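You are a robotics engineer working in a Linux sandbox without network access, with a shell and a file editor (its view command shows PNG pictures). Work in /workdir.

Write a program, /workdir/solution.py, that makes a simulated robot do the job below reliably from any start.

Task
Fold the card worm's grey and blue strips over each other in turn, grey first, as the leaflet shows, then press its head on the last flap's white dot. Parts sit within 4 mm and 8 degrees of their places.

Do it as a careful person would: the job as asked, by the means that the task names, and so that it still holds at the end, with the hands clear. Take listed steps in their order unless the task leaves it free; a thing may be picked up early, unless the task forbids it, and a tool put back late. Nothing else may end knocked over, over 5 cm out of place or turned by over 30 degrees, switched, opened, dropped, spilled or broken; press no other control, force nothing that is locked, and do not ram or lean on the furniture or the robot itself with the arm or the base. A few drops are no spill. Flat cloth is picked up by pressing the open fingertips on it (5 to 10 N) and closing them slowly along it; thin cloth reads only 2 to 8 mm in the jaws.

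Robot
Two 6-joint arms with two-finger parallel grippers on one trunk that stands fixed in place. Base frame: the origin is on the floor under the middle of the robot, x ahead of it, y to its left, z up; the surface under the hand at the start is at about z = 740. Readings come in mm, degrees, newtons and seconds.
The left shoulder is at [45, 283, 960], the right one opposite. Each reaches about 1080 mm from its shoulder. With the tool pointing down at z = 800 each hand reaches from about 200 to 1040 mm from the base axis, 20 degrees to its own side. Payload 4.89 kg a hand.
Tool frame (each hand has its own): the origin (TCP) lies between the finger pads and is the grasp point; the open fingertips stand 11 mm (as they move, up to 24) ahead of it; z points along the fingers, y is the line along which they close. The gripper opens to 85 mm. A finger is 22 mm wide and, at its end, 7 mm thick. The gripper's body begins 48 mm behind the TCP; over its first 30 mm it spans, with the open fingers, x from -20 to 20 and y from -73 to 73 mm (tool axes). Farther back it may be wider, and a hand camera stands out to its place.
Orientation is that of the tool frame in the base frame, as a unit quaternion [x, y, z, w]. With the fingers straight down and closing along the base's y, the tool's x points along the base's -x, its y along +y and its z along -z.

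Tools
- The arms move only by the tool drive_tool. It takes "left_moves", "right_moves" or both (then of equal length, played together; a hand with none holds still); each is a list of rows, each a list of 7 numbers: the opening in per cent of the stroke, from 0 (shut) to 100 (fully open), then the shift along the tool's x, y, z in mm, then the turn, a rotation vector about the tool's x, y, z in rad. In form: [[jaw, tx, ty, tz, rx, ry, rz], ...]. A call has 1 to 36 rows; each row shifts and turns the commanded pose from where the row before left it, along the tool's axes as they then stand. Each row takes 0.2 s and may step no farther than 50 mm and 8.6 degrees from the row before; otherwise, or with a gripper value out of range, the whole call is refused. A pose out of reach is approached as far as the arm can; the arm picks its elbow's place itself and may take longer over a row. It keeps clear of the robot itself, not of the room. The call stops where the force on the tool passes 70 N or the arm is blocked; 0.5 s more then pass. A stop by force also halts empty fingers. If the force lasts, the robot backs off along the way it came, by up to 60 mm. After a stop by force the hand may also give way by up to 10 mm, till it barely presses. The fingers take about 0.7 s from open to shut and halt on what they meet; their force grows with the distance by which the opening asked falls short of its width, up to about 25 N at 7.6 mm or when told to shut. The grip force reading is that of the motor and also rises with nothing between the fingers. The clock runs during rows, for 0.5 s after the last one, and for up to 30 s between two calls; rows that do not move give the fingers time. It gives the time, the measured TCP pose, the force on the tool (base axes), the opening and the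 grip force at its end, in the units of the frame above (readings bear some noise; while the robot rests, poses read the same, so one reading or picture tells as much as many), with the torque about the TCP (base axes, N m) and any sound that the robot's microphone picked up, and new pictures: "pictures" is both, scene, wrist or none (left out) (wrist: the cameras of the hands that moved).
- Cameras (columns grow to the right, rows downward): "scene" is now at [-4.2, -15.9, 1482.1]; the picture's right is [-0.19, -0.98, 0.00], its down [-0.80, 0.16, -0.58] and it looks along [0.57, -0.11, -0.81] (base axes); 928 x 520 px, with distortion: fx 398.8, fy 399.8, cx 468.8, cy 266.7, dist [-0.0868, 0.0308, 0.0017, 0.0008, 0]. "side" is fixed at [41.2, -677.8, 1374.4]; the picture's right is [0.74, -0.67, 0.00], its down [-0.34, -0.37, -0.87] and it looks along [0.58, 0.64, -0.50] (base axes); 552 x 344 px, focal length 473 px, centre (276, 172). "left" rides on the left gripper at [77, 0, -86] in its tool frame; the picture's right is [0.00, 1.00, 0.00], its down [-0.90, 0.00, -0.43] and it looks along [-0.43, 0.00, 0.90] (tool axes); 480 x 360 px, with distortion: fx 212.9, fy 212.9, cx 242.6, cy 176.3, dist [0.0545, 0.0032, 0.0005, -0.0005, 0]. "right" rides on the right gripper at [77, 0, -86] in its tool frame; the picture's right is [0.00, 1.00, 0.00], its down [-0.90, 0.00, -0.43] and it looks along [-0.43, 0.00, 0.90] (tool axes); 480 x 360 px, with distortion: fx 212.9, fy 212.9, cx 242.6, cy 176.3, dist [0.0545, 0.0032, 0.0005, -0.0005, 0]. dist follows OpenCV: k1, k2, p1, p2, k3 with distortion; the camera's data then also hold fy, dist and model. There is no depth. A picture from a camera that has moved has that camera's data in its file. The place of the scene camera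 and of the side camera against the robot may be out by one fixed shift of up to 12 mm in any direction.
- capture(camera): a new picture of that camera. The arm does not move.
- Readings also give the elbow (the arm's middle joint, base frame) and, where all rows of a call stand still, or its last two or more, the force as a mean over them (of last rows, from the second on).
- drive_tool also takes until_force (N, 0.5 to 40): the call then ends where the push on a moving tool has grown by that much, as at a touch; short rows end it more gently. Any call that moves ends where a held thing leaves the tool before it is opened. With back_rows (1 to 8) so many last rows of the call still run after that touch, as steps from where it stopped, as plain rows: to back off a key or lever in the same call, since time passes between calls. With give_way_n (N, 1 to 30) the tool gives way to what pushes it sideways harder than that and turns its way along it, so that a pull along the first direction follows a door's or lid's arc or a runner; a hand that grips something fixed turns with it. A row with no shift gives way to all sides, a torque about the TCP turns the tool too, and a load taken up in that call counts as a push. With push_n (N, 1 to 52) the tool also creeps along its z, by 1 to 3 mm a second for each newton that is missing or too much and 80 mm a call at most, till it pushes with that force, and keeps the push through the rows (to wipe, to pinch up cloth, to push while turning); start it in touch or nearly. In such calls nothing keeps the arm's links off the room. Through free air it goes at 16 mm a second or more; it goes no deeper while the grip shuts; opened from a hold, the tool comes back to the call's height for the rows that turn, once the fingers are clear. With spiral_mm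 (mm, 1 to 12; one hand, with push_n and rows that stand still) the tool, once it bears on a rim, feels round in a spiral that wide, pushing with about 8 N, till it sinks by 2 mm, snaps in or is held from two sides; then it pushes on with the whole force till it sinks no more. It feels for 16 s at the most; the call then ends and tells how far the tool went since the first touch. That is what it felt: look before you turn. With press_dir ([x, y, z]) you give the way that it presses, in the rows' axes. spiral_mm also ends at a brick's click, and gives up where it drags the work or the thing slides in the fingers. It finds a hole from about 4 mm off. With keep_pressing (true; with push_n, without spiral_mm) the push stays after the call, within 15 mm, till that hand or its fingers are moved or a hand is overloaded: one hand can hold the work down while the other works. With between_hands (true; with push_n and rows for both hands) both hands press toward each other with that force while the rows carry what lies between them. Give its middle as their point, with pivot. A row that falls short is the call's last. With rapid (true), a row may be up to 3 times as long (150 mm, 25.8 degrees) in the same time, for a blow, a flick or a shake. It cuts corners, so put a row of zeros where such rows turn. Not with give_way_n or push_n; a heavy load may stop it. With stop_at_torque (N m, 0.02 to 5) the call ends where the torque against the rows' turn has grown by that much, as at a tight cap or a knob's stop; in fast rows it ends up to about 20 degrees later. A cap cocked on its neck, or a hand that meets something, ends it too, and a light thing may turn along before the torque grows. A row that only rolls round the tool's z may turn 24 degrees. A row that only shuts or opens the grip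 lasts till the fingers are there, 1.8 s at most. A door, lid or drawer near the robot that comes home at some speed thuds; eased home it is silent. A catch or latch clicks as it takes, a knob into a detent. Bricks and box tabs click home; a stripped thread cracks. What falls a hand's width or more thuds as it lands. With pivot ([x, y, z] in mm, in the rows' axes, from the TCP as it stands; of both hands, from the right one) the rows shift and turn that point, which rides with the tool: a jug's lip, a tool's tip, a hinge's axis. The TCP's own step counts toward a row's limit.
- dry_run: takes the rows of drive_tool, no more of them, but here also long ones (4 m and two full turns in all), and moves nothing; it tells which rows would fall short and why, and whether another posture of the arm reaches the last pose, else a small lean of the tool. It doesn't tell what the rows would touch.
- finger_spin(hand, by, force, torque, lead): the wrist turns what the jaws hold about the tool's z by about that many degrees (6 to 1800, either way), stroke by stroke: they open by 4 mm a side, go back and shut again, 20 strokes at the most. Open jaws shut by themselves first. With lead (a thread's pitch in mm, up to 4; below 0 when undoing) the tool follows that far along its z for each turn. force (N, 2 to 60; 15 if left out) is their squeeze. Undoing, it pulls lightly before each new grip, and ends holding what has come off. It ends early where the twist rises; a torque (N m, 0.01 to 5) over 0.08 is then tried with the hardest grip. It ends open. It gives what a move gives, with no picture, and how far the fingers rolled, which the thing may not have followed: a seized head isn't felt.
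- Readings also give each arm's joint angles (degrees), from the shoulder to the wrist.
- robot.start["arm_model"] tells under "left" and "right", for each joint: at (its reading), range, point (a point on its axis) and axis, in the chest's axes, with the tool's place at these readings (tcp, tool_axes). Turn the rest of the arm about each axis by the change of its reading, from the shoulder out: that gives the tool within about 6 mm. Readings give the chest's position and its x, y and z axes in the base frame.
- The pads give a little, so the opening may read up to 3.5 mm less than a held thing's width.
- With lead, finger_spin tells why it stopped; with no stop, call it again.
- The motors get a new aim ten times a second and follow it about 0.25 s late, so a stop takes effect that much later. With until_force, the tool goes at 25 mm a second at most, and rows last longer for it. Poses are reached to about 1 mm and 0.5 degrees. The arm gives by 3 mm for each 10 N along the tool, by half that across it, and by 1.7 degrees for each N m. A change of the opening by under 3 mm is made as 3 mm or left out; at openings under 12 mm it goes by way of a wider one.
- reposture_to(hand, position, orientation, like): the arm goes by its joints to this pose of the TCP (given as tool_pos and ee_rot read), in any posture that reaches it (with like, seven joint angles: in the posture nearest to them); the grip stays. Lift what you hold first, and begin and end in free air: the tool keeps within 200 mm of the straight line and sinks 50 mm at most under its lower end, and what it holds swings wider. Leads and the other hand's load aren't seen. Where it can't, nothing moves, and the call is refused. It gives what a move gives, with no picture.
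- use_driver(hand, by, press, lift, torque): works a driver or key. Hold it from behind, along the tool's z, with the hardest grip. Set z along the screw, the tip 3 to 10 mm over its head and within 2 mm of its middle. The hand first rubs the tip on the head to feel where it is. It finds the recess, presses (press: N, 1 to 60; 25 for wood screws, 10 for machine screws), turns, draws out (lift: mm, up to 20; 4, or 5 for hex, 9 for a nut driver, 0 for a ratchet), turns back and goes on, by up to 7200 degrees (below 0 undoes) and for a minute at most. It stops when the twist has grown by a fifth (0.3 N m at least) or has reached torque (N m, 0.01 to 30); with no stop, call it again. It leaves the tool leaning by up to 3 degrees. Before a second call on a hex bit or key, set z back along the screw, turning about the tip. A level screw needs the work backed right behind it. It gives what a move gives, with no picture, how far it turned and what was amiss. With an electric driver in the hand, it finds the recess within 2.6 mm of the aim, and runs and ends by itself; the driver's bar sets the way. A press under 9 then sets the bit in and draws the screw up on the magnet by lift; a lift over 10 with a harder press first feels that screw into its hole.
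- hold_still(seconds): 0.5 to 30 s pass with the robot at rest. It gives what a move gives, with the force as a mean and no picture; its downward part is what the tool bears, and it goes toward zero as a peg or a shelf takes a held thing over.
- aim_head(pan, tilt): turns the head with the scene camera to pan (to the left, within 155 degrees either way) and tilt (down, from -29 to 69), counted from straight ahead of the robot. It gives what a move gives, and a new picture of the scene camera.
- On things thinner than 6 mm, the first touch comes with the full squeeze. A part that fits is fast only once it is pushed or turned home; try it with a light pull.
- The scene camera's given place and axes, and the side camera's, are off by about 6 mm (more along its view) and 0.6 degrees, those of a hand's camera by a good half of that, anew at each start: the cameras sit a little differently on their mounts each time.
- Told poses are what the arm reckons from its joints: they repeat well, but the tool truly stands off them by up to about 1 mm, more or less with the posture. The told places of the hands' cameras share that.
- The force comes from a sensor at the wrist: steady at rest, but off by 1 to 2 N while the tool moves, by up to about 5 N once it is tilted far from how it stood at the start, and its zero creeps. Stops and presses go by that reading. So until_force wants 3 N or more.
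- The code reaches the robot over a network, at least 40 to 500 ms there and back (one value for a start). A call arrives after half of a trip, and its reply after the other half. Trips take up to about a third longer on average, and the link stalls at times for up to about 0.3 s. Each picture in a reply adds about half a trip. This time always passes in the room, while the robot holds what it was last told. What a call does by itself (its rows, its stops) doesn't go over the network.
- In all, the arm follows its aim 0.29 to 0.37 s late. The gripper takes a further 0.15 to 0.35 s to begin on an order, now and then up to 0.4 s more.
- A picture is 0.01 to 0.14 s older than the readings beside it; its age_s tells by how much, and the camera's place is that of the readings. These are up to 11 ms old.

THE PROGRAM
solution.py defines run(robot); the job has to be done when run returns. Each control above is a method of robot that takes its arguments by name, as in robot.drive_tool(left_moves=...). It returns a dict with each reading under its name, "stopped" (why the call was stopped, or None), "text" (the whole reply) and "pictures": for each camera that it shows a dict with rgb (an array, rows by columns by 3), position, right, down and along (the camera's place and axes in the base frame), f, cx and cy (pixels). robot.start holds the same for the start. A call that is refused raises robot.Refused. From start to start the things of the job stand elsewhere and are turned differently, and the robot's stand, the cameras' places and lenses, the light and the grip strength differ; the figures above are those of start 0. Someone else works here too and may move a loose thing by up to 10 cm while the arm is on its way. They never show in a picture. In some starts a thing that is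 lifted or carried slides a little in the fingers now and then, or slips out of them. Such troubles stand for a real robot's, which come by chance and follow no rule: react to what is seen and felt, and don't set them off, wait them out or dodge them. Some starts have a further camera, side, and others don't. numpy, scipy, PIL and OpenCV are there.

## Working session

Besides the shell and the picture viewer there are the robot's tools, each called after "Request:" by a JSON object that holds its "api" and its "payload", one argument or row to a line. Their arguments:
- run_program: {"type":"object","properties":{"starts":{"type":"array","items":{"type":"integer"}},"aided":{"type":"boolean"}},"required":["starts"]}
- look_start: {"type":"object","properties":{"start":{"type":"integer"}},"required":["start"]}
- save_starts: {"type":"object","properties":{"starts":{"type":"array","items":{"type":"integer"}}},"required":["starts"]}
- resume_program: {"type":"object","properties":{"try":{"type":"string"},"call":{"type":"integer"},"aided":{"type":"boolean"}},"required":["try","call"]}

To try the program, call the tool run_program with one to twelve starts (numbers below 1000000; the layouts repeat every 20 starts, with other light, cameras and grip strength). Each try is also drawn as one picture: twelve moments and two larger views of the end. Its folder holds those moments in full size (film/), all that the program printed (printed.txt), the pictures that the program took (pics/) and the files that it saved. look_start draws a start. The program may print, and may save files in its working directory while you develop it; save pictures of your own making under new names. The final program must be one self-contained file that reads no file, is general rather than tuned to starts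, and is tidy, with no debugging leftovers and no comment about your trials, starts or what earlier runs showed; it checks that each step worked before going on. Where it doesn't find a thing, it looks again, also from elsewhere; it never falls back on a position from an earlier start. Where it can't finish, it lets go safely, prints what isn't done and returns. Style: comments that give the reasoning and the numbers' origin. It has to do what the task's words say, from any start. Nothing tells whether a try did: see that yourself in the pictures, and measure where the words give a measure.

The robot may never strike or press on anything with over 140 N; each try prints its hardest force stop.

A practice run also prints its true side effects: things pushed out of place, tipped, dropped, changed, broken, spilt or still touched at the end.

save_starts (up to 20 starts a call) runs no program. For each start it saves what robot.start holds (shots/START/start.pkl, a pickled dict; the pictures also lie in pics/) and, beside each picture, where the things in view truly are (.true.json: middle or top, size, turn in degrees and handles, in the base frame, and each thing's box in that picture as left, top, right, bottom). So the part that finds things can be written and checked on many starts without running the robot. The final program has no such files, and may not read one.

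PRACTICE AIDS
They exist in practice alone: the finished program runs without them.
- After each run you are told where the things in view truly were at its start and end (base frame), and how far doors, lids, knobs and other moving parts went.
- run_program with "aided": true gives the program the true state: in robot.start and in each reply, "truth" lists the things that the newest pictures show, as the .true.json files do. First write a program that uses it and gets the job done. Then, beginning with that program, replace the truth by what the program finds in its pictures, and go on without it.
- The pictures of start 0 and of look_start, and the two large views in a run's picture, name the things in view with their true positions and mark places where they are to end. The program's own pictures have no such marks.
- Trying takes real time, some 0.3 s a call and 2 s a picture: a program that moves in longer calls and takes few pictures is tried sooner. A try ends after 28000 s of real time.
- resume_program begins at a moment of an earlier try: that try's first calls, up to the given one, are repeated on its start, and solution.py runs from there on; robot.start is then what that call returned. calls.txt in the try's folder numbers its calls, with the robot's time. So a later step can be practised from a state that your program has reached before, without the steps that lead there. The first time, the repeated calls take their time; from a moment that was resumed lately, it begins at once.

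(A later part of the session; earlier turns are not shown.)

Request:
{"api": "run_program", "payload": {
  "starts": [310,315,302,301,319,308,314,303,305,306]
}}

```text
start 310: the program ran to its end; ended at 834 s after 360 calls; force stops 0; side effects: none; picture: runs/065_start310/film.png
truly, at the start (base frame, mm): card worm middle [441.0, -23.0, 762.0], turned -92.0 degrees; worm head middle [334.0, 149.0, 772.0], turned 129.0 degrees; concertina leaflet middle [646.0, 14.0, 882.0], turned -92.0 degrees; blue tape gun middle [563.0, 377.0, 769.0], turned 5.0 degrees; concertina project board middle [487.0, 20.0, 744.0], turned -92.0 degrees; card worm first blue flap middle [396.0, -7.0, 774.0], turned to -0.5 degrees (shut 180.0, open 0.0); card worm first grey flap middle [443.0, 36.0, 773.0], turned to -2.1 degrees (shut 180.0, open 0.0); brown carton right top flap middle [630.0, 585.0, 745.0], turned to -0.0 degrees (shut 90.0, open 0.0); brown carton back top flap middle [634.0, 620.0, 752.0], turned to 0.0 degrees (shut 90.0, open 0.0); card worm second blue flap middle [351.0, -5.0, 773.0], turned to -0.0 degrees (shut -180.0, open 0.0); card worm second grey flap middle [445.0, 81.0, 771.0], turned to -0.6 degrees (shut -180.0, open 0.0); brown carton right wall middle [540.0, 585.0, 745.0], turned to 2.0 degrees (shut 90.0, open 0.0); brown carton back wall middle [540.0, 620.0, 752.0], turned to 178.0 degrees (shut 90.0, open 0.0); carton leaflet middle [873.0, 695.0, 873.0], turned -90.0 degrees; card worm third grey flap middle [446.0, 126.0, 769.0], turned to -0.0 degrees (shut 180.0, open 0.0); card worm third blue flap middle [294.0, -3.0, 773.0], turned to -0.0 degrees (shut 180.0, open 0.0)
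truly, at the end (base frame, mm): card worm middle [394.0, -8.0, 762.0], turned -45.0 degrees; worm head middle [384.0, 2.0, 810.0], turned -45.0 degrees; brown carton right bottom flap middle [450.0, 585.0, 745.0], turned to -0.0 degrees (shut 90.0, open 0.0); brown carton back bottom flap middle [446.0, 620.0, 752.0], turned to 0.0 degrees (shut 90.0, open 0.0); brown carton right wall middle [540.0, 585.0, 745.0], turned to 2.0 degrees (shut 90.0, open 0.0); brown carton back wall middle [540.0, 620.0, 752.0], turned to 178.0 degrees (shut 90.0, open 0.0); blue tape gun middle [563.0, 377.0, 769.0], turned 5.0 degrees; brown carton right top flap middle [630.0, 585.0, 745.0], turned to -0.0 degrees (shut 90.0, open 0.0); brown carton back top flap middle [634.0, 620.0, 752.0], turned to 0.0 degrees (shut 90.0, open 0.0); brown carton front bottom flap middle [446.0, 790.0, 742.0], turned to 0.0 degrees (shut 90.0, open 0.0); brown carton left bottom flap middle [450.0, 825.0, 749.0], turned to 0.0 degrees (shut 90.0, open 0.0); brown carton left wall middle [540.0, 825.0, 749.0], turned to 2.0 degrees (shut 90.0, open 0.0); brown carton front top flap middle [634.0, 790.0, 742.0], turned to 0.0 degrees (shut 90.0, open 0.0); brown carton left top flap middle [630.0, 825.0, 749.0], turned to 0.0 degrees (shut 90.0, open 0.0)
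truly, parts that move: card worm first blue flap turns from 180 (shut) to 0 (open) degrees: -0.5 at the start, -0.7 to 181 on the way, 180.7 at the end; card worm first grey flap turns from 180 (shut) to 0 (open) degrees: -2.1 at the start, -2.9 to 184 on the way, 180.7 at the end; brown carton right top flap turns from 90 (shut) to 0 (open) degrees: -0 at the start, -0 to -0 on the way, -0 at the end; brown carton back top flap turns from 90 (shut) to 0 (open) degrees: 0 at the start, 0 to 0 on the way, 0 at the end; card worm second blue flap turns from -180 (shut) to 0 (open) degrees: -0 at the start, -181.8 to 0.6 on the way, -181.3 at the end; card worm second grey flap turns from -180 (shut) to 0 (open) degrees: -0.6 at the start, -181.1 to 1.9 on the way, -180.7 at the end; brown carton right wall turns from 90 (shut) to 0 (open) degrees: 2 at the start, 2 to 2 on the way, 2 at the end; brown carton back wall turns from 90 (shut) to 0 (open) degrees: 178 at the start, 178 to 178 on the way, 178 at the end
Done: seven folds, and the head is glued on the dot.

start 315: the program ran to its end; ended at 755 s after 362 calls; force stops 0; side effects: none; picture: runs/065_start315/film.png
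truly, at the start (base frame, mm): card worm middle [388.0, -112.0, 762.0], turned 132.0 degrees; worm head middle [329.0, 123.0, 772.0], turned -95.0 degrees; card worm last grey flap middle [525.0, -264.0, 766.0], turned to -0.0 degrees (shut -180.0, open 0.0); card worm third grey flap middle [488.0, -224.0, 769.0], turned to -0.0 degrees (shut 180.0, open 0.0); card worm second grey flap middle [458.0, -190.0, 771.0], turned to -0.7 degrees (shut -180.0, open 0.0); concertina leaflet middle [673.0, -15.0, 882.0], turned -87.0 degrees; card worm first grey flap middle [428.0, -157.0, 773.0], turned to -2.2 degrees (shut 180.0, open 0.0); blue tape gun middle [564.0, 327.0, 769.0], turned 5.0 degrees; card worm first blue flap middle [432.0, -93.0, 773.0], turned to -0.6 degrees (shut 180.0, open 0.0); card worm second blue flap middle [465.0, -63.0, 773.0], turned to -0.0 degrees (shut -180.0, open 0.0); card worm third blue flap middle [508.0, -25.0, 772.0], turned to -0.0 degrees (shut 180.0, open 0.0); concertina project board middle [515.0, -24.0, 744.0], turned -87.0 degrees
truly, at the end (base frame, mm): card worm middle [419.0, -10.0, 762.0], turned -44.0 degrees; worm head middle [408.0, 2.0, 810.0], turned -44.0 degrees; brown carton back bottom flap middle [446.0, 570.0, 752.0], turned to 0.0 degrees (shut 90.0, open 0.0); brown carton right bottom flap middle [450.0, 535.0, 745.0], turned to -0.0 degrees (shut 90.0, open 0.0); brown carton back wall middle [540.0, 570.0, 752.0], turned to 178.0 degrees (shut 90.0, open 0.0); brown carton right wall middle [540.0, 535.0, 745.0], turned to 2.0 degrees (shut 90.0, open 0.0); brown carton right top flap middle [630.0, 535.0, 745.0], turned to -0.0 degrees (shut 90.0, open 0.0); brown carton back top flap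 middle [634.0, 570.0, 752.0], turned to 0.0 degrees (shut 90.0, open 0.0); blue tape gun middle [564.0, 327.0, 769.0], turned 5.0 degrees; brown carton front bottom flap middle [446.0, 740.0, 742.0], turned to 0.0 degrees (shut 90.0, open 0.0); brown carton left bottom flap middle [450.0, 775.0, 749.0], turned to 0.0 degrees (shut 90.0, open 0.0); brown carton left wall middle [540.0, 775.0, 749.0], turned to 2.0 degrees (shut 90.0, open 0.0); brown carton front top flap middle [634.0, 740.0, 742.0], turned to 0.0 degrees (shut 90.0, open 0.0); brown carton left top flap middle [630.0, 775.0, 749.0], turned to 0.0 degrees (shut 90.0, open 0.0); carton leaflet middle [874.0, 645.0, 873.0], turned -90.0 degrees
truly, parts that move: card worm last grey flap turns from -180 (shut) to 0 (open) degrees: -0 at the start, -181.8 to 0.1 on the way, -181.4 at the end; card worm third grey flap turns from 180 (shut) to 0 (open) degrees: -0 at the start, -0.8 to 181.4 on the way, 180.8 at the end; card worm second grey flap turns from -180 (shut) to 0 (open) degrees: -0.7 at the start, -181.1 to 1.9 on the way, -180.7 at the end; card worm first grey flap turns from 180 (shut) to 0 (open) degrees: -2.2 at the start, -2.2 to 184 on the way, 180.7 at the end; card worm first blue flap turns from 180 (shut) to 0 (open) degrees: -0.6 at the start, -0.6 to 181 on the way, 180.7 at the end; card worm second blue flap turns from -180 (shut) to 0 (open) degrees: -0 at the start, -181.8 to 0.6 on the way, -181.3 at the end; card worm third blue flap turns from 180 (shut) to 0 (open) degrees: -0 at the start, -0 to 180.9 on the way, 180.7 at the end; brown carton back bottom flap turns from 90 (shut) to 0 (open) degrees: 0 at the start, 0 to 0 on the way, 0 at the end
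Done: seven folds, and the head is glued on the dot.

start 302: the program ran to its end; ended at 743 s after 360 calls; force stops 0; side effects: none; picture: runs/065_start302/film.png
truly, at the start (base frame, mm): card worm middle [491.0, -73.0, 762.0], turned -94.0 degrees; worm head middle [389.0, 83.0, 772.0], turned 31.0 degrees; card worm first blue flap middle [447.0, -55.0, 773.0], turned to -0.6 degrees (shut 180.0, open 0.0); blue tape gun middle [614.0, 377.0, 769.0], turned 5.0 degrees; card worm last grey flap middle [506.0, 131.0, 766.0], turned to -0.0 degrees (shut -180.0, open 0.0); card worm first grey flap middle [495.0, -13.0, 773.0], turned to -2.2 degrees (shut 180.0, open 0.0); card worm second blue flap middle [402.0, -52.0, 773.0], turned to -0.0 degrees (shut -180.0, open 0.0); card worm third grey flap middle [502.0, 76.0, 769.0], turned to -0.0 degrees (shut 180.0, open 0.0); concertina leaflet middle [691.0, 22.0, 882.0], turned -89.0 degrees; card worm second grey flap middle [499.0, 32.0, 771.0], turned to -0.7 degrees (shut -180.0, open 0.0); card worm third blue flap middle [345.0, -48.0, 772.0], turned to -0.0 degrees (shut 180.0, open 0.0); concertina project board middle [532.0, 19.0, 744.0], turned -89.0 degrees; brown carton right wall middle [590.0, 585.0, 745.0], turned to 2.0 degrees (shut 90.0, open 0.0); brown carton right bottom flap middle [500.0, 585.0, 745.0], turned to -0.0 degrees (shut 90.0, open 0.0); brown carton right top flap middle [680.0, 585.0, 745.0], turned to -0.0 degrees (shut 90.0, open 0.0); brown carton back wall middle [590.0, 620.0, 752.0], turned to 178.0 degrees (shut 90.0, open 0.0)
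truly, at the end (base frame, mm): card worm middle [439.0, -10.0, 762.0], turned -45.0 degrees; worm head middle [428.0, 0.0, 810.0], turned -45.0 degrees; brown carton right bottom flap middle [500.0, 585.0, 745.0], turned to -0.0 degrees (shut 90.0, open 0.0); brown carton back bottom flap middle [496.0, 620.0, 752.0], turned to 0.0 degrees (shut 90.0, open 0.0); brown carton right wall middle [590.0, 585.0, 745.0], turned to 2.0 degrees (shut 90.0, open 0.0); brown carton back wall middle [590.0, 620.0, 752.0], turned to 178.0 degrees (shut 90.0, open 0.0); blue tape gun middle [614.0, 377.0, 769.0], turned 5.0 degrees; brown carton right top flap middle [680.0, 585.0, 745.0], turned to -0.0 degrees (shut 90.0, open 0.0); brown carton back top flap middle [684.0, 620.0, 752.0], turned to 0.0 degrees (shut 90.0, open 0.0); brown carton front bottom flap middle [496.0, 790.0, 742.0], turned to 0.0 degrees (shut 90.0, open 0.0); brown carton left bottom flap middle [500.0, 825.0, 749.0], turned to 0.0 degrees (shut 90.0, open 0.0); brown carton left wall middle [590.0, 825.0, 749.0], turned to 2.0 degrees (shut 90.0, open 0.0); brown carton left top flap middle [680.0, 825.0, 749.0], turned to 0.0 degrees (shut 90.0, open 0.0)
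truly, parts that move: card worm first blue flap turns from 180 (shut) to 0 (open) degrees: -0.6 at the start, -0.6 to 181 on the way, 180.7 at the end; card worm last grey flap turns from -180 (shut) to 0 (open) degrees: -0 at the start, -181.7 to 0.1 on the way, -181.4 at the end; card worm first grey flap turns from 180 (shut) to 0 (open) degrees: -2.2 at the start, -2.2 to 184 on the way, 180.7 at the end; card worm second blue flap turns from -180 (shut) to 0 (open) degrees: -0 at the start, -181.8 to 0.6 on the way, -181.3 at the end; card worm third grey flap turns from 180 (shut) to 0 (open) degrees: -0 at the start, -1.8 to 181.4 on the way, 180.8 at the end; card worm second grey flap turns from -180 (shut) to 0 (open) degrees: -0.7 at the start, -181.1 to 1.8 on the way, -180.7 at the end; card worm third blue flap turns from 180 (shut) to 0 (open) degrees: -0 at the start, -0 to 180.9 on the way, 180.7 at the end; brown carton right wall turns from 90 (shut) to 0 (open) degrees: 2 at the start, 2 to 2 on the way, 2 at the end
Done: seven folds, and the head is glued on the dot.

start 301: the program ran to its end; ended at 705 s after 360 calls; force stops 0; side effects: none; picture: runs/065_start301/film.png
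truly, at the start (base frame, mm): card worm middle [439.0, -53.0, 762.0], turned -92.0 degrees; worm head middle [262.0, 20.0, 772.0], turned 169.0 degrees; blue tape gun middle [563.0, 327.0, 769.0], turned 5.0 degrees; card worm last grey flap middle [447.0, 151.0, 766.0], turned to -0.0 degrees (shut -180.0, open 0.0); card worm third grey flap middle [445.0, 96.0, 769.0], turned to -0.0 degrees (shut 180.0, open 0.0); card worm second grey flap middle [443.0, 51.0, 771.0], turned to -0.6 degrees (shut -180.0, open 0.0); concertina leaflet middle [645.0, -16.0, 882.0], turned -92.0 degrees; card worm first grey flap middle [442.0, 6.0, 773.0], turned to -2.1 degrees (shut 180.0, open 0.0); concertina project board middle [486.0, -10.0, 744.0], turned -92.0 degrees; brown carton right wall middle [540.0, 535.0, 745.0], turned to 2.0 degrees (shut 90.0, open 0.0); card worm first blue flap middle [395.0, -37.0, 774.0], turned to -0.5 degrees (shut 180.0, open 0.0); brown carton right top flap middle [630.0, 535.0, 745.0], turned to -0.0 degrees (shut 90.0, open 0.0); brown carton right bottom flap middle [450.0, 535.0, 745.0], turned to -0.0 degrees (shut 90.0, open 0.0); card worm second blue flap middle [350.0, -35.0, 773.0], turned to -0.0 degrees (shut -180.0, open 0.0); brown carton back wall middle [540.0, 570.0, 752.0], turned to 178.0 degrees (shut 90.0, open 0.0); brown carton back top flap middle [634.0, 570.0, 752.0], turned to 0.0 degrees (shut 90.0, open 0.0)
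truly, at the end (base frame, mm): card worm middle [391.0, -9.0, 762.0], turned -46.0 degrees; worm head middle [380.0, 3.0, 810.0], turned -47.0 degrees; brown carton back bottom flap middle [446.0, 570.0, 752.0], turned to 0.0 degrees (shut 90.0, open 0.0); brown carton right bottom flap middle [450.0, 535.0, 745.0], turned to -0.0 degrees (shut 90.0, open 0.0); brown carton back wall middle [540.0, 570.0, 752.0], turned to 178.0 degrees (shut 90.0, open 0.0); brown carton right wall middle [540.0, 535.0, 745.0], turned to 2.0 degrees (shut 90.0, open 0.0); brown carton right top flap middle [630.0, 535.0, 745.0], turned to -0.0 degrees (shut 90.0, open 0.0); brown carton back top flap middle [634.0, 570.0, 752.0], turned to 0.0 degrees (shut 90.0, open 0.0); blue tape gun middle [563.0, 327.0, 769.0], turned 5.0 degrees; brown carton front bottom flap middle [446.0, 740.0, 742.0], turned to 0.0 degrees (shut 90.0, open 0.0); brown carton left bottom flap middle [450.0, 775.0, 749.0], turned to 0.0 degrees (shut 90.0, open 0.0); brown carton left wall middle [540.0, 775.0, 749.0], turned to 2.0 degrees (shut 90.0, open 0.0); brown carton front top flap middle [634.0, 740.0, 742.0], turned to 0.0 degrees (shut 90.0, open 0.0); brown carton left top flap middle [630.0, 775.0, 749.0], turned to 0.0 degrees (shut 90.0, open 0.0); carton leaflet middle [873.0, 645.0, 873.0], turned -90.0 degrees
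truly, parts that move: card worm last grey flap turns from -180 (shut) to 0 (open) degrees: -0 at the start, -181.8 to 0.3 on the way, -181.4 at the end; card worm third grey flap turns from 180 (shut) to 0 (open) degrees: -0 at the start, -2.1 to 181.4 on the way, 180.8 at the end; card worm second grey flap turns from -180 (shut) to 0 (open) degrees: -0.6 at the start, -181 to 1.8 on the way, -180.7 at the end; card worm first grey flap turns from 180 (shut) to 0 (open) degrees: -2.1 at the start, -2.1 to 184 on the way, 180.7 at the end; brown carton right wall turns from 90 (shut) to 0 (open) degrees: 2 at the start, 2 to 2 on the way, 2 at the end; card worm first blue flap turns from 180 (shut) to 0 (open) degrees: -0.5 at the start, -0.6 to 181 on the way, 180.7 at the end; brown carton right top flap turns from 90 (shut) to 0 (open) degrees: -0 at the start, -0 to -0 on the way, -0 at the end; brown carton right bottom flap turns from 90 (shut) to 0 (open) degrees: -0 at the start, -0 to -0 on the way, -0 at the end
Done: seven folds, and the head is glued on the dot.

start 319: the program ran to its end; ended at 764 s after 360 calls; force stops 0; side effects: none; picture: runs/065_start319/film.png
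truly, at the start (base frame, mm): card worm middle [441.0, -76.0, 762.0], turned -91.0 degrees; worm head middle [387.0, 101.0, 772.0], turned 69.0 degrees; concertina leaflet middle [646.0, -35.0, 882.0], turned -91.0 degrees; card worm last grey flap middle [444.0, 128.0, 766.0], turned to -0.0 degrees (shut -180.0, open 0.0); card worm third grey flap middle [444.0, 73.0, 769.0], turned to -0.0 degrees (shut 180.0, open 0.0); blue tape gun middle [564.0, 327.0, 769.0], turned 5.0 degrees; card worm second grey flap middle [443.0, 28.0, 771.0], turned to -0.6 degrees (shut -180.0, open 0.0); card worm first grey flap middle [442.0, -17.0, 773.0], turned to -2.1 degrees (shut 180.0, open 0.0); concertina project board middle [487.0, -32.0, 744.0], turned -91.0 degrees; card worm first blue flap middle [397.0, -61.0, 774.0], turned to -0.5 degrees (shut 180.0, open 0.0); card worm second blue flap middle [352.0, -60.0, 773.0], turned to -0.0 degrees (shut -180.0, open 0.0)
truly, at the end (base frame, mm): card worm middle [390.0, -10.0, 762.0], turned -45.0 degrees; worm head middle [378.0, 0.0, 810.0], turned -45.0 degrees; brown carton back bottom flap middle [446.0, 570.0, 752.0], turned to 0.0 degrees (shut 90.0, open 0.0); brown carton right bottom flap middle [450.0, 535.0, 745.0], turned to -0.0 degrees (shut 90.0, open 0.0); brown carton back wall middle [540.0, 570.0, 752.0], turned to 178.0 degrees (shut 90.0, open 0.0); brown carton right wall middle [540.0, 535.0, 745.0], turned to 2.0 degrees (shut 90.0, open 0.0); brown carton back top flap middle [634.0, 570.0, 752.0], turned to 0.0 degrees (shut 90.0, open 0.0); blue tape gun middle [564.0, 327.0, 769.0], turned 5.0 degrees; brown carton front bottom flap middle [446.0, 740.0, 742.0], turned to 0.0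 degrees (shut 90.0, open 0.0); brown carton left bottom flap middle [450.0, 775.0, 749.0], turned to 0.0 degrees (shut 90.0, open 0.0); brown carton left wall middle [540.0, 775.0, 749.0], turned to 2.0 degrees (shut 90.0, open 0.0); brown carton left top flap middle [630.0, 775.0, 749.0], turned to 0.0 degrees (shut 90.0, open 0.0); carton leaflet middle [874.0, 645.0, 873.0], turned -90.0 degrees
truly, parts that move: card worm last grey flap turns from -180 (shut) to 0 (open) degrees: -0 at the start, -181.7 to 0.1 on the way, -181.4 at the end; card worm third grey flap turns from 180 (shut) to 0 (open) degrees: -0 at the start, -1.3 to 181.4 on the way, 180.8 at the end; card worm second grey flap turns from -180 (shut) to 0 (open) degrees: -0.6 at the start, -181.1 to 1.8 on the way, -180.7 at the end; card worm first grey flap turns from 180 (shut) to 0 (open) degrees: -2.1 at the start, -2.1 to 184 on the way, 180.7 at the end; card worm first blue flap turns from 180 (shut) to 0 (open) degrees: -0.5 at the start, -0.6 to 181 on the way, 180.7 at the end; card worm second blue flap turns from -180 (shut) to 0 (open) degrees: -0 at the start, -181.8 to 0.6 on the way, -181.3 at the end; brown carton back bottom flap turns from 90 (shut) to 0 (open) degrees: 0 at the start, 0 to 0 on the way, 0 at the end; brown carton right bottom flap turns from 90 (shut) to 0 (open) degrees: -0 at the start, -0 to -0 on the way, -0 at the end
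Done: seven folds, and the head is glued on the dot.

start 308: the program ran to its end; ended at 749 s after 376 calls; force stops 0; side effects: none; picture: runs/065_start308/film.png
truly, at the start (base frame, mm): card worm middle [415.0, -116.0, 762.0], turned -106.0 degrees; worm head middle [321.0, 81.0, 772.0], turned 95.0 degrees; concertina leaflet middle [627.0, -15.0, 882.0], turned -90.0 degrees; card worm last grey flap middle [471.0, 80.0, 766.0], turned to -0.0 degrees (shut -180.0, open 0.0); card worm third grey flap middle [456.0, 28.0, 769.0], turned to -0.0 degrees (shut 180.0, open 0.0); card worm second grey flap middle [444.0, -16.0, 771.0], turned to -0.7 degrees (shut -180.0, open 0.0); concertina project board middle [469.0, -14.0, 744.0], turned -90.0 degrees; blue tape gun middle [564.0, 327.0, 769.0], turned 5.0 degrees; card worm first grey flap middle [432.0, -59.0, 773.0], turned to -2.2 degrees (shut 180.0, open 0.0); card worm first blue flap middle [376.0, -90.0, 773.0], turned to -0.6 degrees (shut 180.0, open 0.0); card worm second blue flap middle [333.0, -77.0, 773.0], turned to -0.0 degrees (shut -180.0, open 0.0); card worm third blue flap middle [277.0, -62.0, 772.0], turned to -0.0 degrees (shut 180.0, open 0.0)
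truly, at the end (base frame, mm): card worm middle [372.0, -10.0, 762.0], turned -44.0 degrees; worm head middle [361.0, 1.0, 810.0], turned -44.0 degrees; brown carton back bottom flap middle [446.0, 570.0, 752.0], turned to 0.0 degrees (shut 90.0, open 0.0); brown carton right bottom flap middle [450.0, 535.0, 745.0], turned to -0.0 degrees (shut 90.0, open 0.0); brown carton back wall middle [540.0, 570.0, 752.0], turned to 178.0 degrees (shut 90.0, open 0.0); brown carton right wall middle [540.0, 535.0, 745.0], turned to 2.0 degrees (shut 90.0, open 0.0); brown carton right top flap middle [630.0, 535.0, 745.0], turned to -0.0 degrees (shut 90.0, open 0.0); brown carton back top flap middle [634.0, 570.0, 752.0], turned to 0.0 degrees (shut 90.0, open 0.0); blue tape gun middle [564.0, 327.0, 769.0], turned 5.0 degrees; brown carton front bottom flap middle [446.0, 740.0, 742.0], turned to 0.0 degrees (shut 90.0, open 0.0); brown carton left bottom flap middle [450.0, 775.0, 749.0], turned to 0.0 degrees (shut 90.0, open 0.0); brown carton left wall middle [540.0, 775.0, 749.0], turned to 2.0 degrees (shut 90.0, open 0.0); brown carton front top flap middle [634.0, 740.0, 742.0], turned to 0.0 degrees (shut 90.0, open 0.0); brown carton left top flap middle [630.0, 775.0, 749.0], turned to 0.0 degrees (shut 90.0, open 0.0); carton leaflet middle [874.0, 645.0, 873.0], turned -90.0 degrees
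truly, parts that move: card worm last grey flap turns from -180 (shut) to 0 (open) degrees: -0 at the start, -181.8 to 0.4 on the way, -181.4 at the end; card worm third grey flap turns from 180 (shut) to 0 (open) degrees: -0 at the start, -0.8 to 181.4 on the way, 180.8 at the end; card worm second grey flap turns from -180 (shut) to 0 (open) degrees: -0.7 at the start, -181.1 to 1.8 on the way, -180.7 at the end; card worm first grey flap turns from 180 (shut) to 0 (open) degrees: -2.2 at the start, -2.6 to 184 on the way, 180.7 at the end; card worm first blue flap turns from 180 (shut) to 0 (open) degrees: -0.6 at the start, -1.3 to 181 on the way, 180.7 at the end; card worm second blue flap turns from -180 (shut) to 0 (open) degrees: -0 at the start, -181.8 to 0.6 on the way, -181.3 at the end; card worm third blue flap turns from 180 (shut) to 0 (open) degrees: -0 at the start, -0.3 to 180.9 on the way, 180.7 at the end; brown carton back bottom flap turns from 90 (shut) to 0 (open) degrees: 0 at the start, 0 to 0 on the way, 0 at the end
Done: seven folds, and the head is glued on the dot.

start 314: the program ran to its end; ended at 732 s after 378 calls; force stops 0; side effects: none; picture: runs/065_start314/film.png
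truly, at the start (base frame, mm): card worm middle [434.0, -79.0, 762.0], turned -92.0 degrees; worm head middle [263.0, 57.0, 772.0], turned 147.0 degrees; concertina leaflet middle [639.0, -41.0, 882.0], turned -92.0 degrees; blue tape gun middle [564.0, 327.0, 769.0], turned 5.0 degrees; card worm last grey flap middle [440.0, 125.0, 766.0], turned to -0.0 degrees (shut -180.0, open 0.0); card worm third grey flap middle [438.0, 70.0, 769.0], turned to -0.0 degrees (shut 180.0, open 0.0); card worm second grey flap middle [437.0, 25.0, 771.0], turned to -0.6 degrees (shut -180.0, open 0.0); card worm first grey flap middle [436.0, -20.0, 773.0], turned to -2.1 degrees (shut 180.0, open 0.0); concertina project board middle [480.0, -36.0, 744.0], turned -92.0 degrees; card worm first blue flap middle [389.0, -63.0, 774.0], turned to -0.5 degrees (shut 180.0, open 0.0); card worm second blue flap middle [344.0, -62.0, 773.0], turned to -0.0 degrees (shut -180.0, open 0.0); brown carton right top flap middle [630.0, 535.0, 745.0], turned to -0.0 degrees (shut 90.0, open 0.0)
truly, at the end (base frame, mm): card worm middle [383.0, -8.0, 762.0], turned -45.0 degrees; worm head middle [372.0, 2.0, 810.0], turned -45.0 degrees; brown carton back bottom flap middle [446.0, 570.0, 752.0], turned to 0.0 degrees (shut 90.0, open 0.0); brown carton right bottom flap middle [450.0, 535.0, 745.0], turned to -0.0 degrees (shut 90.0, open 0.0); brown carton back wall middle [540.0, 570.0, 752.0], turned to 178.0 degrees (shut 90.0, open 0.0); brown carton right wall middle [540.0, 535.0, 745.0], turned to 2.0 degrees (shut 90.0, open 0.0); brown carton right top flap middle [630.0, 535.0, 745.0], turned to -0.0 degrees (shut 90.0, open 0.0); brown carton back top flap middle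 [634.0, 570.0, 752.0], turned to 0.0 degrees (shut 90.0, open 0.0); blue tape gun middle [564.0, 327.0, 769.0], turned 5.0 degrees; brown carton front bottom flap middle [446.0, 740.0, 742.0], turned to 0.0 degrees (shut 90.0, open 0.0); brown carton left bottom flap middle [450.0, 775.0, 749.0], turned to 0.0 degrees (shut 90.0, open 0.0); brown carton left wall middle [540.0, 775.0, 749.0], turned to 2.0 degrees (shut 90.0, open 0.0); brown carton left top flap middle [630.0, 775.0, 749.0], turned to 0.0 degrees (shut 90.0, open 0.0); carton leaflet middle [874.0, 645.0, 873.0], turned -90.0 degrees
truly, parts that move: card worm last grey flap turns from -180 (shut) to 0 (open) degrees: -0 at the start, -181.8 to 0.2 on the way, -181.4 at the end; card worm third grey flap turns from 180 (shut) to 0 (open) degrees: -0 at the start, -2 to 181.4 on the way, 180.8 at the end; card worm second grey flap turns from -180 (shut) to 0 (open) degrees: -0.6 at the start, -181 to 1.8 on the way, -180.7 at the end; card worm first grey flap turns from 180 (shut) to 0 (open) degrees: -2.1 at the start, -2.9 to 184 on the way, 180.7 at the end; card worm first blue flap turns from 180 (shut) to 0 (open) degrees: -0.5 at the start, -0.8 to 181 on the way, 180.7 at the end; card worm second blue flap turns from -180 (shut) to 0 (open) degrees: -0 at the start, -181.8 to 0.6 on the way, -181.3 at the end; brown carton right top flap turns from 90 (shut) to 0 (open) degrees: -0 at the start, -0 to -0 on the way, -0 at the end; brown carton back bottom flap turns from 90 (shut) to 0 (open) degrees: 0 at the start, 0 to 0 on the way, 0 at the end
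Done: seven folds, and the head is glued on the dot.

start 303: the program ran to its end; ended at 807 s after 385 calls; force stops 0; side effects: none; picture: runs/065_start303/film.png
truly, at the start (base frame, mm): card worm middle [467.0, -75.0, 762.0], turned -91.0 degrees; worm head middle [362.0, 19.0, 772.0], turned -57.0 degrees; concertina leaflet middle [671.0, -34.0, 882.0], turned -91.0 degrees; card worm last grey flap middle [470.0, 129.0, 766.0], turned to -0.0 degrees (shut -180.0, open 0.0); card worm third grey flap middle [469.0, 74.0, 769.0], turned to -0.0 degrees (shut 180.0, open 0.0); card worm second grey flap middle [469.0, 30.0, 771.0], turned to -0.6 degrees (shut -180.0, open 0.0); card worm first grey flap middle [468.0, -15.0, 773.0], turned to -2.1 degrees (shut 180.0, open 0.0); concertina project board middle [513.0, -31.0, 744.0], turned -91.0 degrees; blue tape gun middle [564.0, 327.0, 769.0], turned 5.0 degrees; card worm first blue flap middle [422.0, -60.0, 774.0], turned to -0.5 degrees (shut 180.0, open 0.0); card worm second blue flap middle [377.0, -59.0, 773.0], turned to -0.0 degrees (shut -180.0, open 0.0); card worm third blue flap middle [320.0, -58.0, 773.0], turned to -0.0 degrees (shut 180.0, open 0.0)
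truly, at the end (base frame, mm): card worm middle [417.0, -10.0, 762.0], turned -45.0 degrees; worm head middle [408.0, 1.0, 810.0], turned -45.0 degrees; brown carton back bottom flap middle [446.0, 570.0, 752.0], turned to 0.0 degrees (shut 90.0, open 0.0); brown carton right bottom flap middle [450.0, 535.0, 745.0], turned to -0.0 degrees (shut 90.0, open 0.0); brown carton back wall middle [540.0, 570.0, 752.0], turned to 178.0 degrees (shut 90.0, open 0.0); brown carton right wall middle [540.0, 535.0, 745.0], turned to 2.0 degrees (shut 90.0, open 0.0); brown carton right top flap middle [630.0, 535.0, 745.0], turned to -0.0 degrees (shut 90.0, open 0.0); brown carton back top flap middle [634.0, 570.0, 752.0], turned to 0.0 degrees (shut 90.0, open 0.0); blue tape gun middle [564.0, 327.0, 769.0], turned 5.0 degrees; brown carton front bottom flap middle [446.0, 740.0, 742.0], turned to 0.0 degrees (shut 90.0, open 0.0); brown carton left bottom flap middle [450.0, 775.0, 749.0], turned to 0.0 degrees (shut 90.0, open 0.0); brown carton left wall middle [540.0, 775.0, 749.0], turned to 2.0 degrees (shut 90.0, open 0.0); brown carton front top flap middle [634.0, 740.0, 742.0], turned to 0.0 degrees (shut 90.0, open 0.0); brown carton left top flap middle [630.0, 775.0, 749.0], turned to 0.0 degrees (shut 90.0, open 0.0); carton leaflet middle [874.0, 645.0, 873.0], turned -90.0 degrees
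truly, parts that move: card worm last grey flap turns from -180 (shut) to 0 (open) degrees: -0 at the start, -181.8 to 0.1 on the way, -181.4 at the end; card worm third grey flap turns from 180 (shut) to 0 (open) degrees: -0 at the start, -0.9 to 181.4 on the way, 180.8 at the end; card worm second grey flap turns from -180 (shut) to 0 (open) degrees: -0.6 at the start, -181 to 1.9 on the way, -180.7 at the end; card worm first grey flap turns from 180 (shut) to 0 (open) degrees: -2.1 at the start, -2.1 to 184 on the way, 180.7 at the end; card worm first blue flap turns from 180 (shut) to 0 (open) degrees: -0.5 at the start, -0.6 to 181 on the way, 180.7 at the end; card worm second blue flap turns from -180 (shut) to 0 (open) degrees: -0 at the start, -181.8 to 0.7 on the way, -181.3 at the end; card worm third blue flap turns from 180 (shut) to 0 (open) degrees: -0 at the start, -0 to 180.9 on the way, 180.7 at the end; brown carton back bottom flap turns from 90 (shut) to 0 (open) degrees: 0 at the start, 0 to 0 on the way, 0 at the end
Done: seven folds, and the head is glued on the dot.

start 305: the program ran to its end; ended at 746 s after 380 calls; force stops 0; side effects: none; picture: runs/065_start305/film.png
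truly, at the start (base frame, mm): card worm middle [452.0, -153.0, 762.0], turned 98.0 degrees; worm head middle [463.0, 8.0, 772.0], turned 151.0 degrees; blue tape gun middle [664.0, 227.0, 769.0], turned 5.0 degrees; card worm second grey flap middle [467.0, -256.0, 771.0], turned to -0.7 degrees (shut -180.0, open 0.0); card worm third grey flap middle [473.0, -301.0, 769.0], turned to -0.0 degrees (shut 180.0, open 0.0); card worm first grey flap middle [460.0, -212.0, 773.0], turned to -2.2 degrees (shut 180.0, open 0.0); card worm last grey flap middle [481.0, -355.0, 766.0], turned to -0.0 degrees (shut -180.0, open 0.0); card worm first blue flap middle [499.0, -161.0, 773.0], turned to -0.6 degrees (shut 180.0, open 0.0); card worm second blue flap middle [543.0, -155.0, 773.0], turned to -0.0 degrees (shut -180.0, open 0.0); concertina project board middle [606.0, -102.0, 744.0], turned -90.0 degrees; concertina leaflet middle [765.0, -101.0, 882.0], turned -90.0 degrees; card worm third blue flap middle [600.0, -147.0, 772.0], turned to -0.0 degrees (shut 180.0, open 0.0); brown carton right bottom flap middle [550.0, 435.0, 745.0], turned to -0.0 degrees (shut 90.0, open 0.0); brown carton right wall middle [640.0, 435.0, 745.0], turned to 2.0 degrees (shut 90.0, open 0.0); brown carton back bottom flap middle [546.0, 470.0, 752.0], turned to 0.0 degrees (shut 90.0, open 0.0); brown carton back wall middle [640.0, 470.0, 752.0], turned to 178.0 degrees (shut 90.0, open 0.0)
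truly, at the end (base frame, mm): card worm middle [513.0, -9.0, 762.0], turned -44.0 degrees; worm head middle [502.0, 1.0, 810.0], turned -45.0 degrees; brown carton back bottom flap middle [546.0, 470.0, 752.0], turned to 0.0 degrees (shut 90.0, open 0.0); brown carton right bottom flap middle [550.0, 435.0, 745.0], turned to -0.0 degrees (shut 90.0, open 0.0); brown carton front bottom flap middle [546.0, 640.0, 742.0], turned to 0.0 degrees (shut 90.0, open 0.0); brown carton back wall middle [640.0, 470.0, 752.0], turned to 178.0 degrees (shut 90.0, open 0.0); brown carton left bottom flap middle [550.0, 675.0, 749.0], turned to 0.0 degrees (shut 90.0, open 0.0); brown carton right wall middle [640.0, 435.0, 745.0], turned to 2.0 degrees (shut 90.0, open 0.0); brown carton left wall middle [640.0, 675.0, 749.0], turned to 2.0 degrees (shut 90.0, open 0.0); brown carton back top flap middle [734.0, 470.0, 752.0], turned to 0.0 degrees (shut 90.0, open 0.0); brown carton front top flap middle [734.0, 640.0, 742.0], turned to 0.0 degrees (shut 90.0, open 0.0); brown carton left top flap middle [730.0, 675.0, 749.0], turned to 0.0 degrees (shut 90.0, open 0.0); blue tape gun middle [664.0, 227.0, 769.0], turned 5.0 degrees
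truly, parts that move: card worm second grey flap turns from -180 (shut) to 0 (open) degrees: -0.7 at the start, -181 to 1.8 on the way, -180.7 at the end; card worm third grey flap turns from 180 (shut) to 0 (open) degrees: -0 at the start, -1.6 to 181.4 on the way, 180.8 at the end; card worm first grey flap turns from 180 (shut) to 0 (open) degrees: -2.2 at the start, -2.2 to 184 on the way, 180.7 at the end; card worm last grey flap turns from -180 (shut) to 0 (open) degrees: -0 at the start, -181.7 to 0.1 on the way, -181.4 at the end; card worm first blue flap turns from 180 (shut) to 0 (open) degrees: -0.6 at the start, -0.6 to 181 on the way, 180.7 at the end; card worm second blue flap turns from -180 (shut) to 0 (open) degrees: -0 at the start, -181.8 to 0.8 on the way, -181.3 at the end; card worm third blue flap turns from 180 (shut) to 0 (open) degrees: -0 at the start, -0.2 to 180.9 on the way, 180.7 at the end; brown carton right bottom flap turns from 90 (shut) to 0 (open) degrees: -0 at the start, -0 to -0 on the way, -0 at the end
Done: seven folds, and the head is glued on the dot.

start 306: the program ran to its end; ended at 805 s after 362 calls; force stops 0; side effects: none; picture: runs/065_start306/film.png
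truly, at the start (base frame, mm): card worm middle [416.0, 91.0, 762.0], turned -59.0 degrees; worm head middle [422.0, -39.0, 772.0], turned 39.0 degrees; blue tape gun middle [564.0, 427.0, 769.0], turned 5.0 degrees; concertina leaflet middle [641.0, 83.0, 882.0], turned -87.0 degrees; concertina project board middle [482.0, 74.0, 744.0], turned -87.0 degrees; brown carton right wall middle [540.0, 635.0, 745.0], turned to 2.0 degrees (shut 90.0, open 0.0); brown carton right top flap middle [630.0, 635.0, 745.0], turned to -0.0 degrees (shut 90.0, open 0.0); card worm third grey flap middle [340.0, 220.0, 769.0], turned to -0.0 degrees (shut 180.0, open 0.0); card worm last grey flap middle [312.0, 267.0, 766.0], turned to -0.0 degrees (shut -180.0, open 0.0); brown carton back wall middle [540.0, 670.0, 752.0], turned to 178.0 degrees (shut 90.0, open 0.0); brown carton right bottom flap middle [450.0, 635.0, 745.0], turned to -0.0 degrees (shut 90.0, open 0.0); card worm second grey flap middle [363.0, 181.0, 771.0], turned to -0.7 degrees (shut -180.0, open 0.0); brown carton back top flap middle [634.0, 670.0, 752.0], turned to 0.0 degrees (shut 90.0, open 0.0); card worm first blue flap middle [370.0, 81.0, 773.0], turned to -0.6 degrees (shut 180.0, open 0.0); card worm first grey flap middle [385.0, 142.0, 773.0], turned to -2.2 degrees (shut 180.0, open 0.0); brown carton back bottom flap middle [446.0, 670.0, 752.0], turned to 0.0 degrees (shut 90.0, open 0.0)
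truly, at the end (base frame, mm): card worm middle [386.0, -10.0, 762.0], turned -44.0 degrees; worm head middle [375.0, 0.0, 810.0], turned -44.0 degrees; blue tape gun middle [564.0, 427.0, 769.0], turned 5.0 degrees; brown carton right bottom flap middle [450.0, 635.0, 745.0], turned to -0.0 degrees (shut 90.0, open 0.0); brown carton right wall middle [540.0, 635.0, 745.0], turned to 2.0 degrees (shut 90.0, open 0.0); brown carton back bottom flap middle [446.0, 670.0, 752.0], turned to 0.0 degrees (shut 90.0, open 0.0); brown carton back wall middle [540.0, 670.0, 752.0], turned to 178.0 degrees (shut 90.0, open 0.0); brown carton right top flap middle [630.0, 635.0, 745.0], turned to -0.0 degrees (shut 90.0, open 0.0); brown carton back top flap middle [634.0, 670.0, 752.0], turned to 0.0 degrees (shut 90.0, open 0.0); brown carton front bottom flap middle [446.0, 840.0, 742.0], turned to 0.0 degrees (shut 90.0, open 0.0); brown carton left bottom flap middle [450.0, 875.0, 749.0], turned to 0.0 degrees (shut 90.0, open 0.0); brown carton left wall middle [540.0, 875.0, 749.0], turned to 2.0 degrees (shut 90.0, open 0.0)
truly, parts that move: brown carton right wall turns from 90 (shut) to 0 (open) degrees: 2 at the start, 2 to 2 on the way, 2 at the end; brown carton right top flap turns from 90 (shut) to 0 (open) degrees: -0 at the start, -0 to -0 on the way, -0 at the end; card worm third grey flap turns from 180 (shut) to 0 (open) degrees: -0 at the start, -1.7 to 181.3 on the way, 180.8 at the end; card worm last grey flap turns from -180 (shut) to 0 (open) degrees: -0 at the start, -181.8 to -0 on the way, -181.4 at the end; brown carton back wall turns from 90 (shut) to 0 (open) degrees: 178 at the start, 178 to 178 on the way, 178 at the end; brown carton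 right bottom flap turns from 90 (shut) to 0 (open) degrees: -0 at the start, -0 to -0 on the way, -0 at the end; card worm second grey flap turns from -180 (shut) to 0 (open) degrees: -0.7 at the start, -181 to 1.7 on the way, -180.7 at the end; brown carton back top flap turns from 90 (shut) to 0 (open) degrees: 0 at the start, 0 to 0 on the way, 0 at the end
Done: seven folds, and the head is glued on the dot.
```

```bash
cd /workdir && python3 - <<'E'
import math,difflib,glob
from PIL import Image, ImageDraw
d={310:(394,-8,-45,384,2,-45),315:(419,-10,-44,408,2,-44),302:(439,-10,-45,428,0,-45),301:(391,-9,-46,380,3,-47),319:(390,-10,-45,378,0,-45),308:(372,-10,-44,361,1,-44),314:(383,-8,-45,372,2,-45),303:(417,-10,-45,408,1,-45),305:(513,-9,-44,502,1,-45),306:(386,-10,-44,375,0,-44)}
seq=lambda d:[l.split() for l in open(d+'/calls.txt') if l.strip()]
ref=seq('runs/065_start310')
for k,(x,y,a,hx,hy,ha) in d.items():
    u=math.radians(a+180); s=seq('runs/065_start%d'%k)
    sm=difflib.SequenceMatcher(None,[x[3] for x in ref],[x[3] for x in s],autojunk=False)
    # a hold that is neither a look nor the 5 s wait is a withdrawal
    wd=[s[i][0] for i in range(1,len(s)-1) if s[i][3]=='hold_still' and s[i+1][3]!='capture' and float(s[i][1])-float(s[i-1][1])<4]
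    print(k, round(math.hypot(x+14.76*math.cos(u)-hx,y+14.76*math.sin(u)-hy),1),'mm',ha-a,'deg',[(j1+1,j2) for t,i1,i2,j1,j2 in sm.get_opcodes() if t!='equal' and j2-j1>2],'withdrawals',wd)
im=Image.new('RGB',(1000,400))
for i,k in enumerate(d):
    p=Image.open(sorted(glob.glob('runs/065_start%d/pics/*_right.png'%k))[-1]).convert('RGB').crop((150,10,350,210))
    ImageDraw.Draw(p).text((4,4),str(k),fill=(0,0,0)); im.paste(p,(i%5*200,i//5*200))
im.save('chk_ends2.png')
E
```

```text
310 0.6 mm 0 deg [] withdrawals []
315 1.8 mm 0 deg [] withdrawals []
302 0.7 mm 0 deg [] withdrawals []
301 1.6 mm -1 deg [] withdrawals []
319 1.6 mm 0 deg [] withdrawals []
308 0.8 mm 0 deg [(34, 49)] withdrawals ['49']
314 0.7 mm 0 deg [(28, 45)] withdrawals ['32']
303 1.5 mm 0 deg [(310, 333)] withdrawals ['309']
305 0.5 mm -1 deg [(44, 63)] withdrawals []
306 0.5 mm 0 deg [] withdrawals []
```

View /workdir/chk_ends2.png

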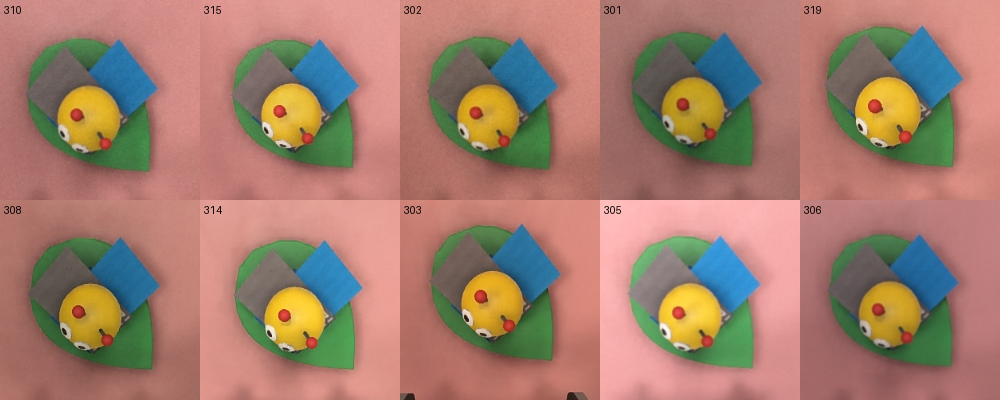

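```bash
cd /workdir && cat > solution.py <<'E'
def run(robot):
    print(robot.start.get("stopped"), robot.start["right_tool_pos"], robot.start["right_grip_width"])
E
```

```text
(no output)
```

Request:
{"api": "resume_program", "payload": {
  "try": "065_start308",
  "call": 48
}}

```text
start 308: the program ran to its end; ended at 104 s after 0 calls; force stops 0; side effects: none; picture: runs/066_start308/film.png
truly, at the start (base frame, mm): card worm middle [415.0, -116.0, 762.0], turned -106.0 degrees; worm head middle [321.0, 81.0, 772.0], turned 95.0 degrees; concertina leaflet middle [627.0, -15.0, 882.0], turned -90.0 degrees; card worm last grey flap middle [471.0, 80.0, 766.0], turned to -0.0 degrees (shut -180.0, open 0.0); card worm third grey flap middle [456.0, 28.0, 769.0], turned to -0.0 degrees (shut 180.0, open 0.0); card worm second grey flap middle [444.0, -16.0, 771.0], turned to -0.7 degrees (shut -180.0, open 0.0); concertina project board middle [469.0, -14.0, 744.0], turned -90.0 degrees; blue tape gun middle [564.0, 327.0, 769.0], turned 5.0 degrees; card worm first grey flap middle [432.0, -59.0, 773.0], turned to -2.2 degrees (shut 180.0, open 0.0); card worm first blue flap middle [376.0, -90.0, 773.0], turned to -0.6 degrees (shut 180.0, open 0.0); card worm second blue flap middle [333.0, -77.0, 773.0], turned to -0.0 degrees (shut -180.0, open 0.0); card worm third blue flap middle [277.0, -62.0, 772.0], turned to -0.0 degrees (shut 180.0, open 0.0)
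truly, at the end (base frame, mm): card worm middle [378.0, -26.0, 762.0], turned -64.0 degrees; worm head middle [323.0, -193.0, 772.0], turned 95.0 degrees; card worm first blue flap middle [331.0, -33.0, 773.0], turned to -1.3 degrees (shut 180.0, open 0.0); concertina project board middle [469.0, -14.0, 744.0], turned -90.0 degrees; card worm first grey flap middle [352.0, 27.0, 773.0], turned to -2.5 degrees (shut 180.0, open 0.0); card worm second blue flap middle [290.0, -52.0, 772.0], turned to -0.6 degrees (shut -180.0, open 0.0); card worm second grey flap middle [333.0, 68.0, 770.0], turned to -1.6 degrees (shut -180.0, open 0.0); card worm third blue flap middle [239.0, -77.0, 770.0], turned to -0.0 degrees (shut 180.0, open 0.0); card worm third grey flap middle [314.0, 109.0, 767.0], turned to -0.8 degrees (shut 180.0, open 0.0); concertina leaflet middle [627.0, -15.0, 882.0], turned -90.0 degrees; card worm last grey flap middle [290.0, 158.0, 762.0], turned to -0.0 degrees (shut -180.0, open 0.0); brown carton back bottom flap middle [446.0, 570.0, 752.0], turned to 0.0 degrees (shut 90.0, open 0.0); brown carton right bottom flap middle [450.0, 535.0, 745.0], turned to -0.0 degrees (shut 90.0, open 0.0); brown carton back wall middle [540.0, 570.0, 752.0], turned to 178.0 degrees (shut 90.0, open 0.0); brown carton right wall middle [540.0, 535.0, 745.0], turned to 2.0 degrees (shut 90.0, open 0.0); brown carton right top flap middle [630.0, 535.0, 745.0], turned to -0.0 degrees (shut 90.0, open 0.0)
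truly, parts that move: card worm last grey flap turns from -180 (shut) to 0 (open) degrees: -0 at the start, -0 to -0 on the way, -0 at the end; card worm third grey flap turns from 180 (shut) to 0 (open) degrees: -0 at the start, -0.8 to -0 on the way, -0.8 at the end; card worm second grey flap turns from -180 (shut) to 0 (open) degrees: -0.7 at the start, -1.6 to -0.7 on the way, -1.6 at the end; card worm first grey flap turns from 180 (shut) to 0 (open) degrees: -2.2 at the start, -2.5 to -2.2 on the way, -2.5 at the end; card worm first blue flap turns from 180 (shut) to 0 (open) degrees: -0.6 at the start, -1.3 to -0.6 on the way, -1.3 at the end; card worm second blue flap turns from -180 (shut) to 0 (open) degrees: -0 at the start, -0.6 to -0 on the way, -0.6 at the end; card worm third blue flap turns from 180 (shut) to 0 (open) degrees: -0 at the start, -0 to -0 on the way, -0 at the end; brown carton back bottom flap turns from 90 (shut) to 0 (open) degrees: 0 at the start, 0 to 0 on the way, 0 at the end
stopped in row 13 (right hand): the held thing left the tool; the commanded pose is now the measured one [397.5, -62.6, 772.1] 58.5
```

Request:
{"api": "resume_program", "payload": {
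  "try": "065_start314",
  "call": 31
}}

```text
start 314: the program ran to its end; ended at 62 s after 0 calls; force stops 0; side effects: none; picture: runs/067_start314/film.png
truly, at the start (base frame, mm): card worm middle [434.0, -79.0, 762.0], turned -92.0 degrees; worm head middle [263.0, 57.0, 772.0], turned 147.0 degrees; concertina leaflet middle [639.0, -41.0, 882.0], turned -92.0 degrees; blue tape gun middle [564.0, 327.0, 769.0], turned 5.0 degrees; card worm last grey flap middle [440.0, 125.0, 766.0], turned to -0.0 degrees (shut -180.0, open 0.0); card worm third grey flap middle [438.0, 70.0, 769.0], turned to -0.0 degrees (shut 180.0, open 0.0); card worm second grey flap middle [437.0, 25.0, 771.0], turned to -0.6 degrees (shut -180.0, open 0.0); card worm first grey flap middle [436.0, -20.0, 773.0], turned to -2.1 degrees (shut 180.0, open 0.0); concertina project board middle [480.0, -36.0, 744.0], turned -92.0 degrees; card worm first blue flap middle [389.0, -63.0, 774.0], turned to -0.5 degrees (shut 180.0, open 0.0); card worm second blue flap middle [344.0, -62.0, 773.0], turned to -0.0 degrees (shut -180.0, open 0.0); brown carton right top flap middle [630.0, 535.0, 745.0], turned to -0.0 degrees (shut 90.0, open 0.0)
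truly, at the end (base frame, mm): card worm middle [434.0, -79.0, 762.0], turned -92.0 degrees; worm head middle [295.0, 58.0, 772.0], turned 150.0 degrees; card worm third blue flap middle [287.0, -60.0, 773.0], turned to -0.0 degrees (shut 180.0, open 0.0); card worm second blue flap middle [344.0, -62.0, 773.0], turned to -0.0 degrees (shut -180.0, open 0.0); card worm first blue flap middle [389.0, -63.0, 774.0], turned to -0.5 degrees (shut 180.0, open 0.0); card worm first grey flap middle [436.0, -20.0, 773.0], turned to -2.1 degrees (shut 180.0, open 0.0); card worm second grey flap middle [437.0, 25.0, 771.0], turned to -0.6 degrees (shut -180.0, open 0.0); card worm third grey flap middle [438.0, 70.0, 769.0], turned to -0.0 degrees (shut 180.0, open 0.0); card worm last grey flap middle [440.0, 125.0, 766.0], turned to -0.0 degrees (shut -180.0, open 0.0); concertina project board middle [480.0, -36.0, 744.0], turned -92.0 degrees; brown carton back bottom flap middle [446.0, 570.0, 752.0], turned to 0.0 degrees (shut 90.0, open 0.0); brown carton right bottom flap middle [450.0, 535.0, 745.0], turned to -0.0 degrees (shut 90.0, open 0.0); brown carton back wall middle [540.0, 570.0, 752.0], turned to 178.0 degrees (shut 90.0, open 0.0); brown carton right wall middle [540.0, 535.0, 745.0], turned to 2.0 degrees (shut 90.0, open 0.0); brown carton right top flap middle [630.0, 535.0, 745.0], turned to -0.0 degrees (shut 90.0, open 0.0); brown carton back top flap middle [634.0, 570.0, 752.0], turned to 0.0 degrees (shut 90.0, open 0.0)
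truly, parts that move: card worm last grey flap turns from -180 (shut) to 0 (open) degrees: -0 at the start, -0 to -0 on the way, -0 at the end; card worm third grey flap turns from 180 (shut) to 0 (open) degrees: -0 at the start, -0 to -0 on the way, -0 at the end; card worm second grey flap turns from -180 (shut) to 0 (open) degrees: -0.6 at the start, -0.6 to -0.6 on the way, -0.6 at the end; card worm first grey flap turns from 180 (shut) to 0 (open) degrees: -2.1 at the start, -2.1 to -2.1 on the way, -2.1 at the end; card worm first blue flap turns from 180 (shut) to 0 (open) degrees: -0.5 at the start, -0.5 to -0.5 on the way, -0.5 at the end; card worm second blue flap turns from -180 (shut) to 0 (open) degrees: -0 at the start, -0 to -0 on the way, -0 at the end; brown carton right top flap turns from 90 (shut) to 0 (open) degrees: -0 at the start, -0 to -0 on the way, -0 at the end; brown carton back bottom flap turns from 90 (shut) to 0 (open) degrees: 0 at the start, 0 to 0 on the way, 0 at the end
stopped in row 6 (right hand): the held thing left the tool; the commanded pose is now the measured one [282.7, -3.0, 815.1] 30.4
```

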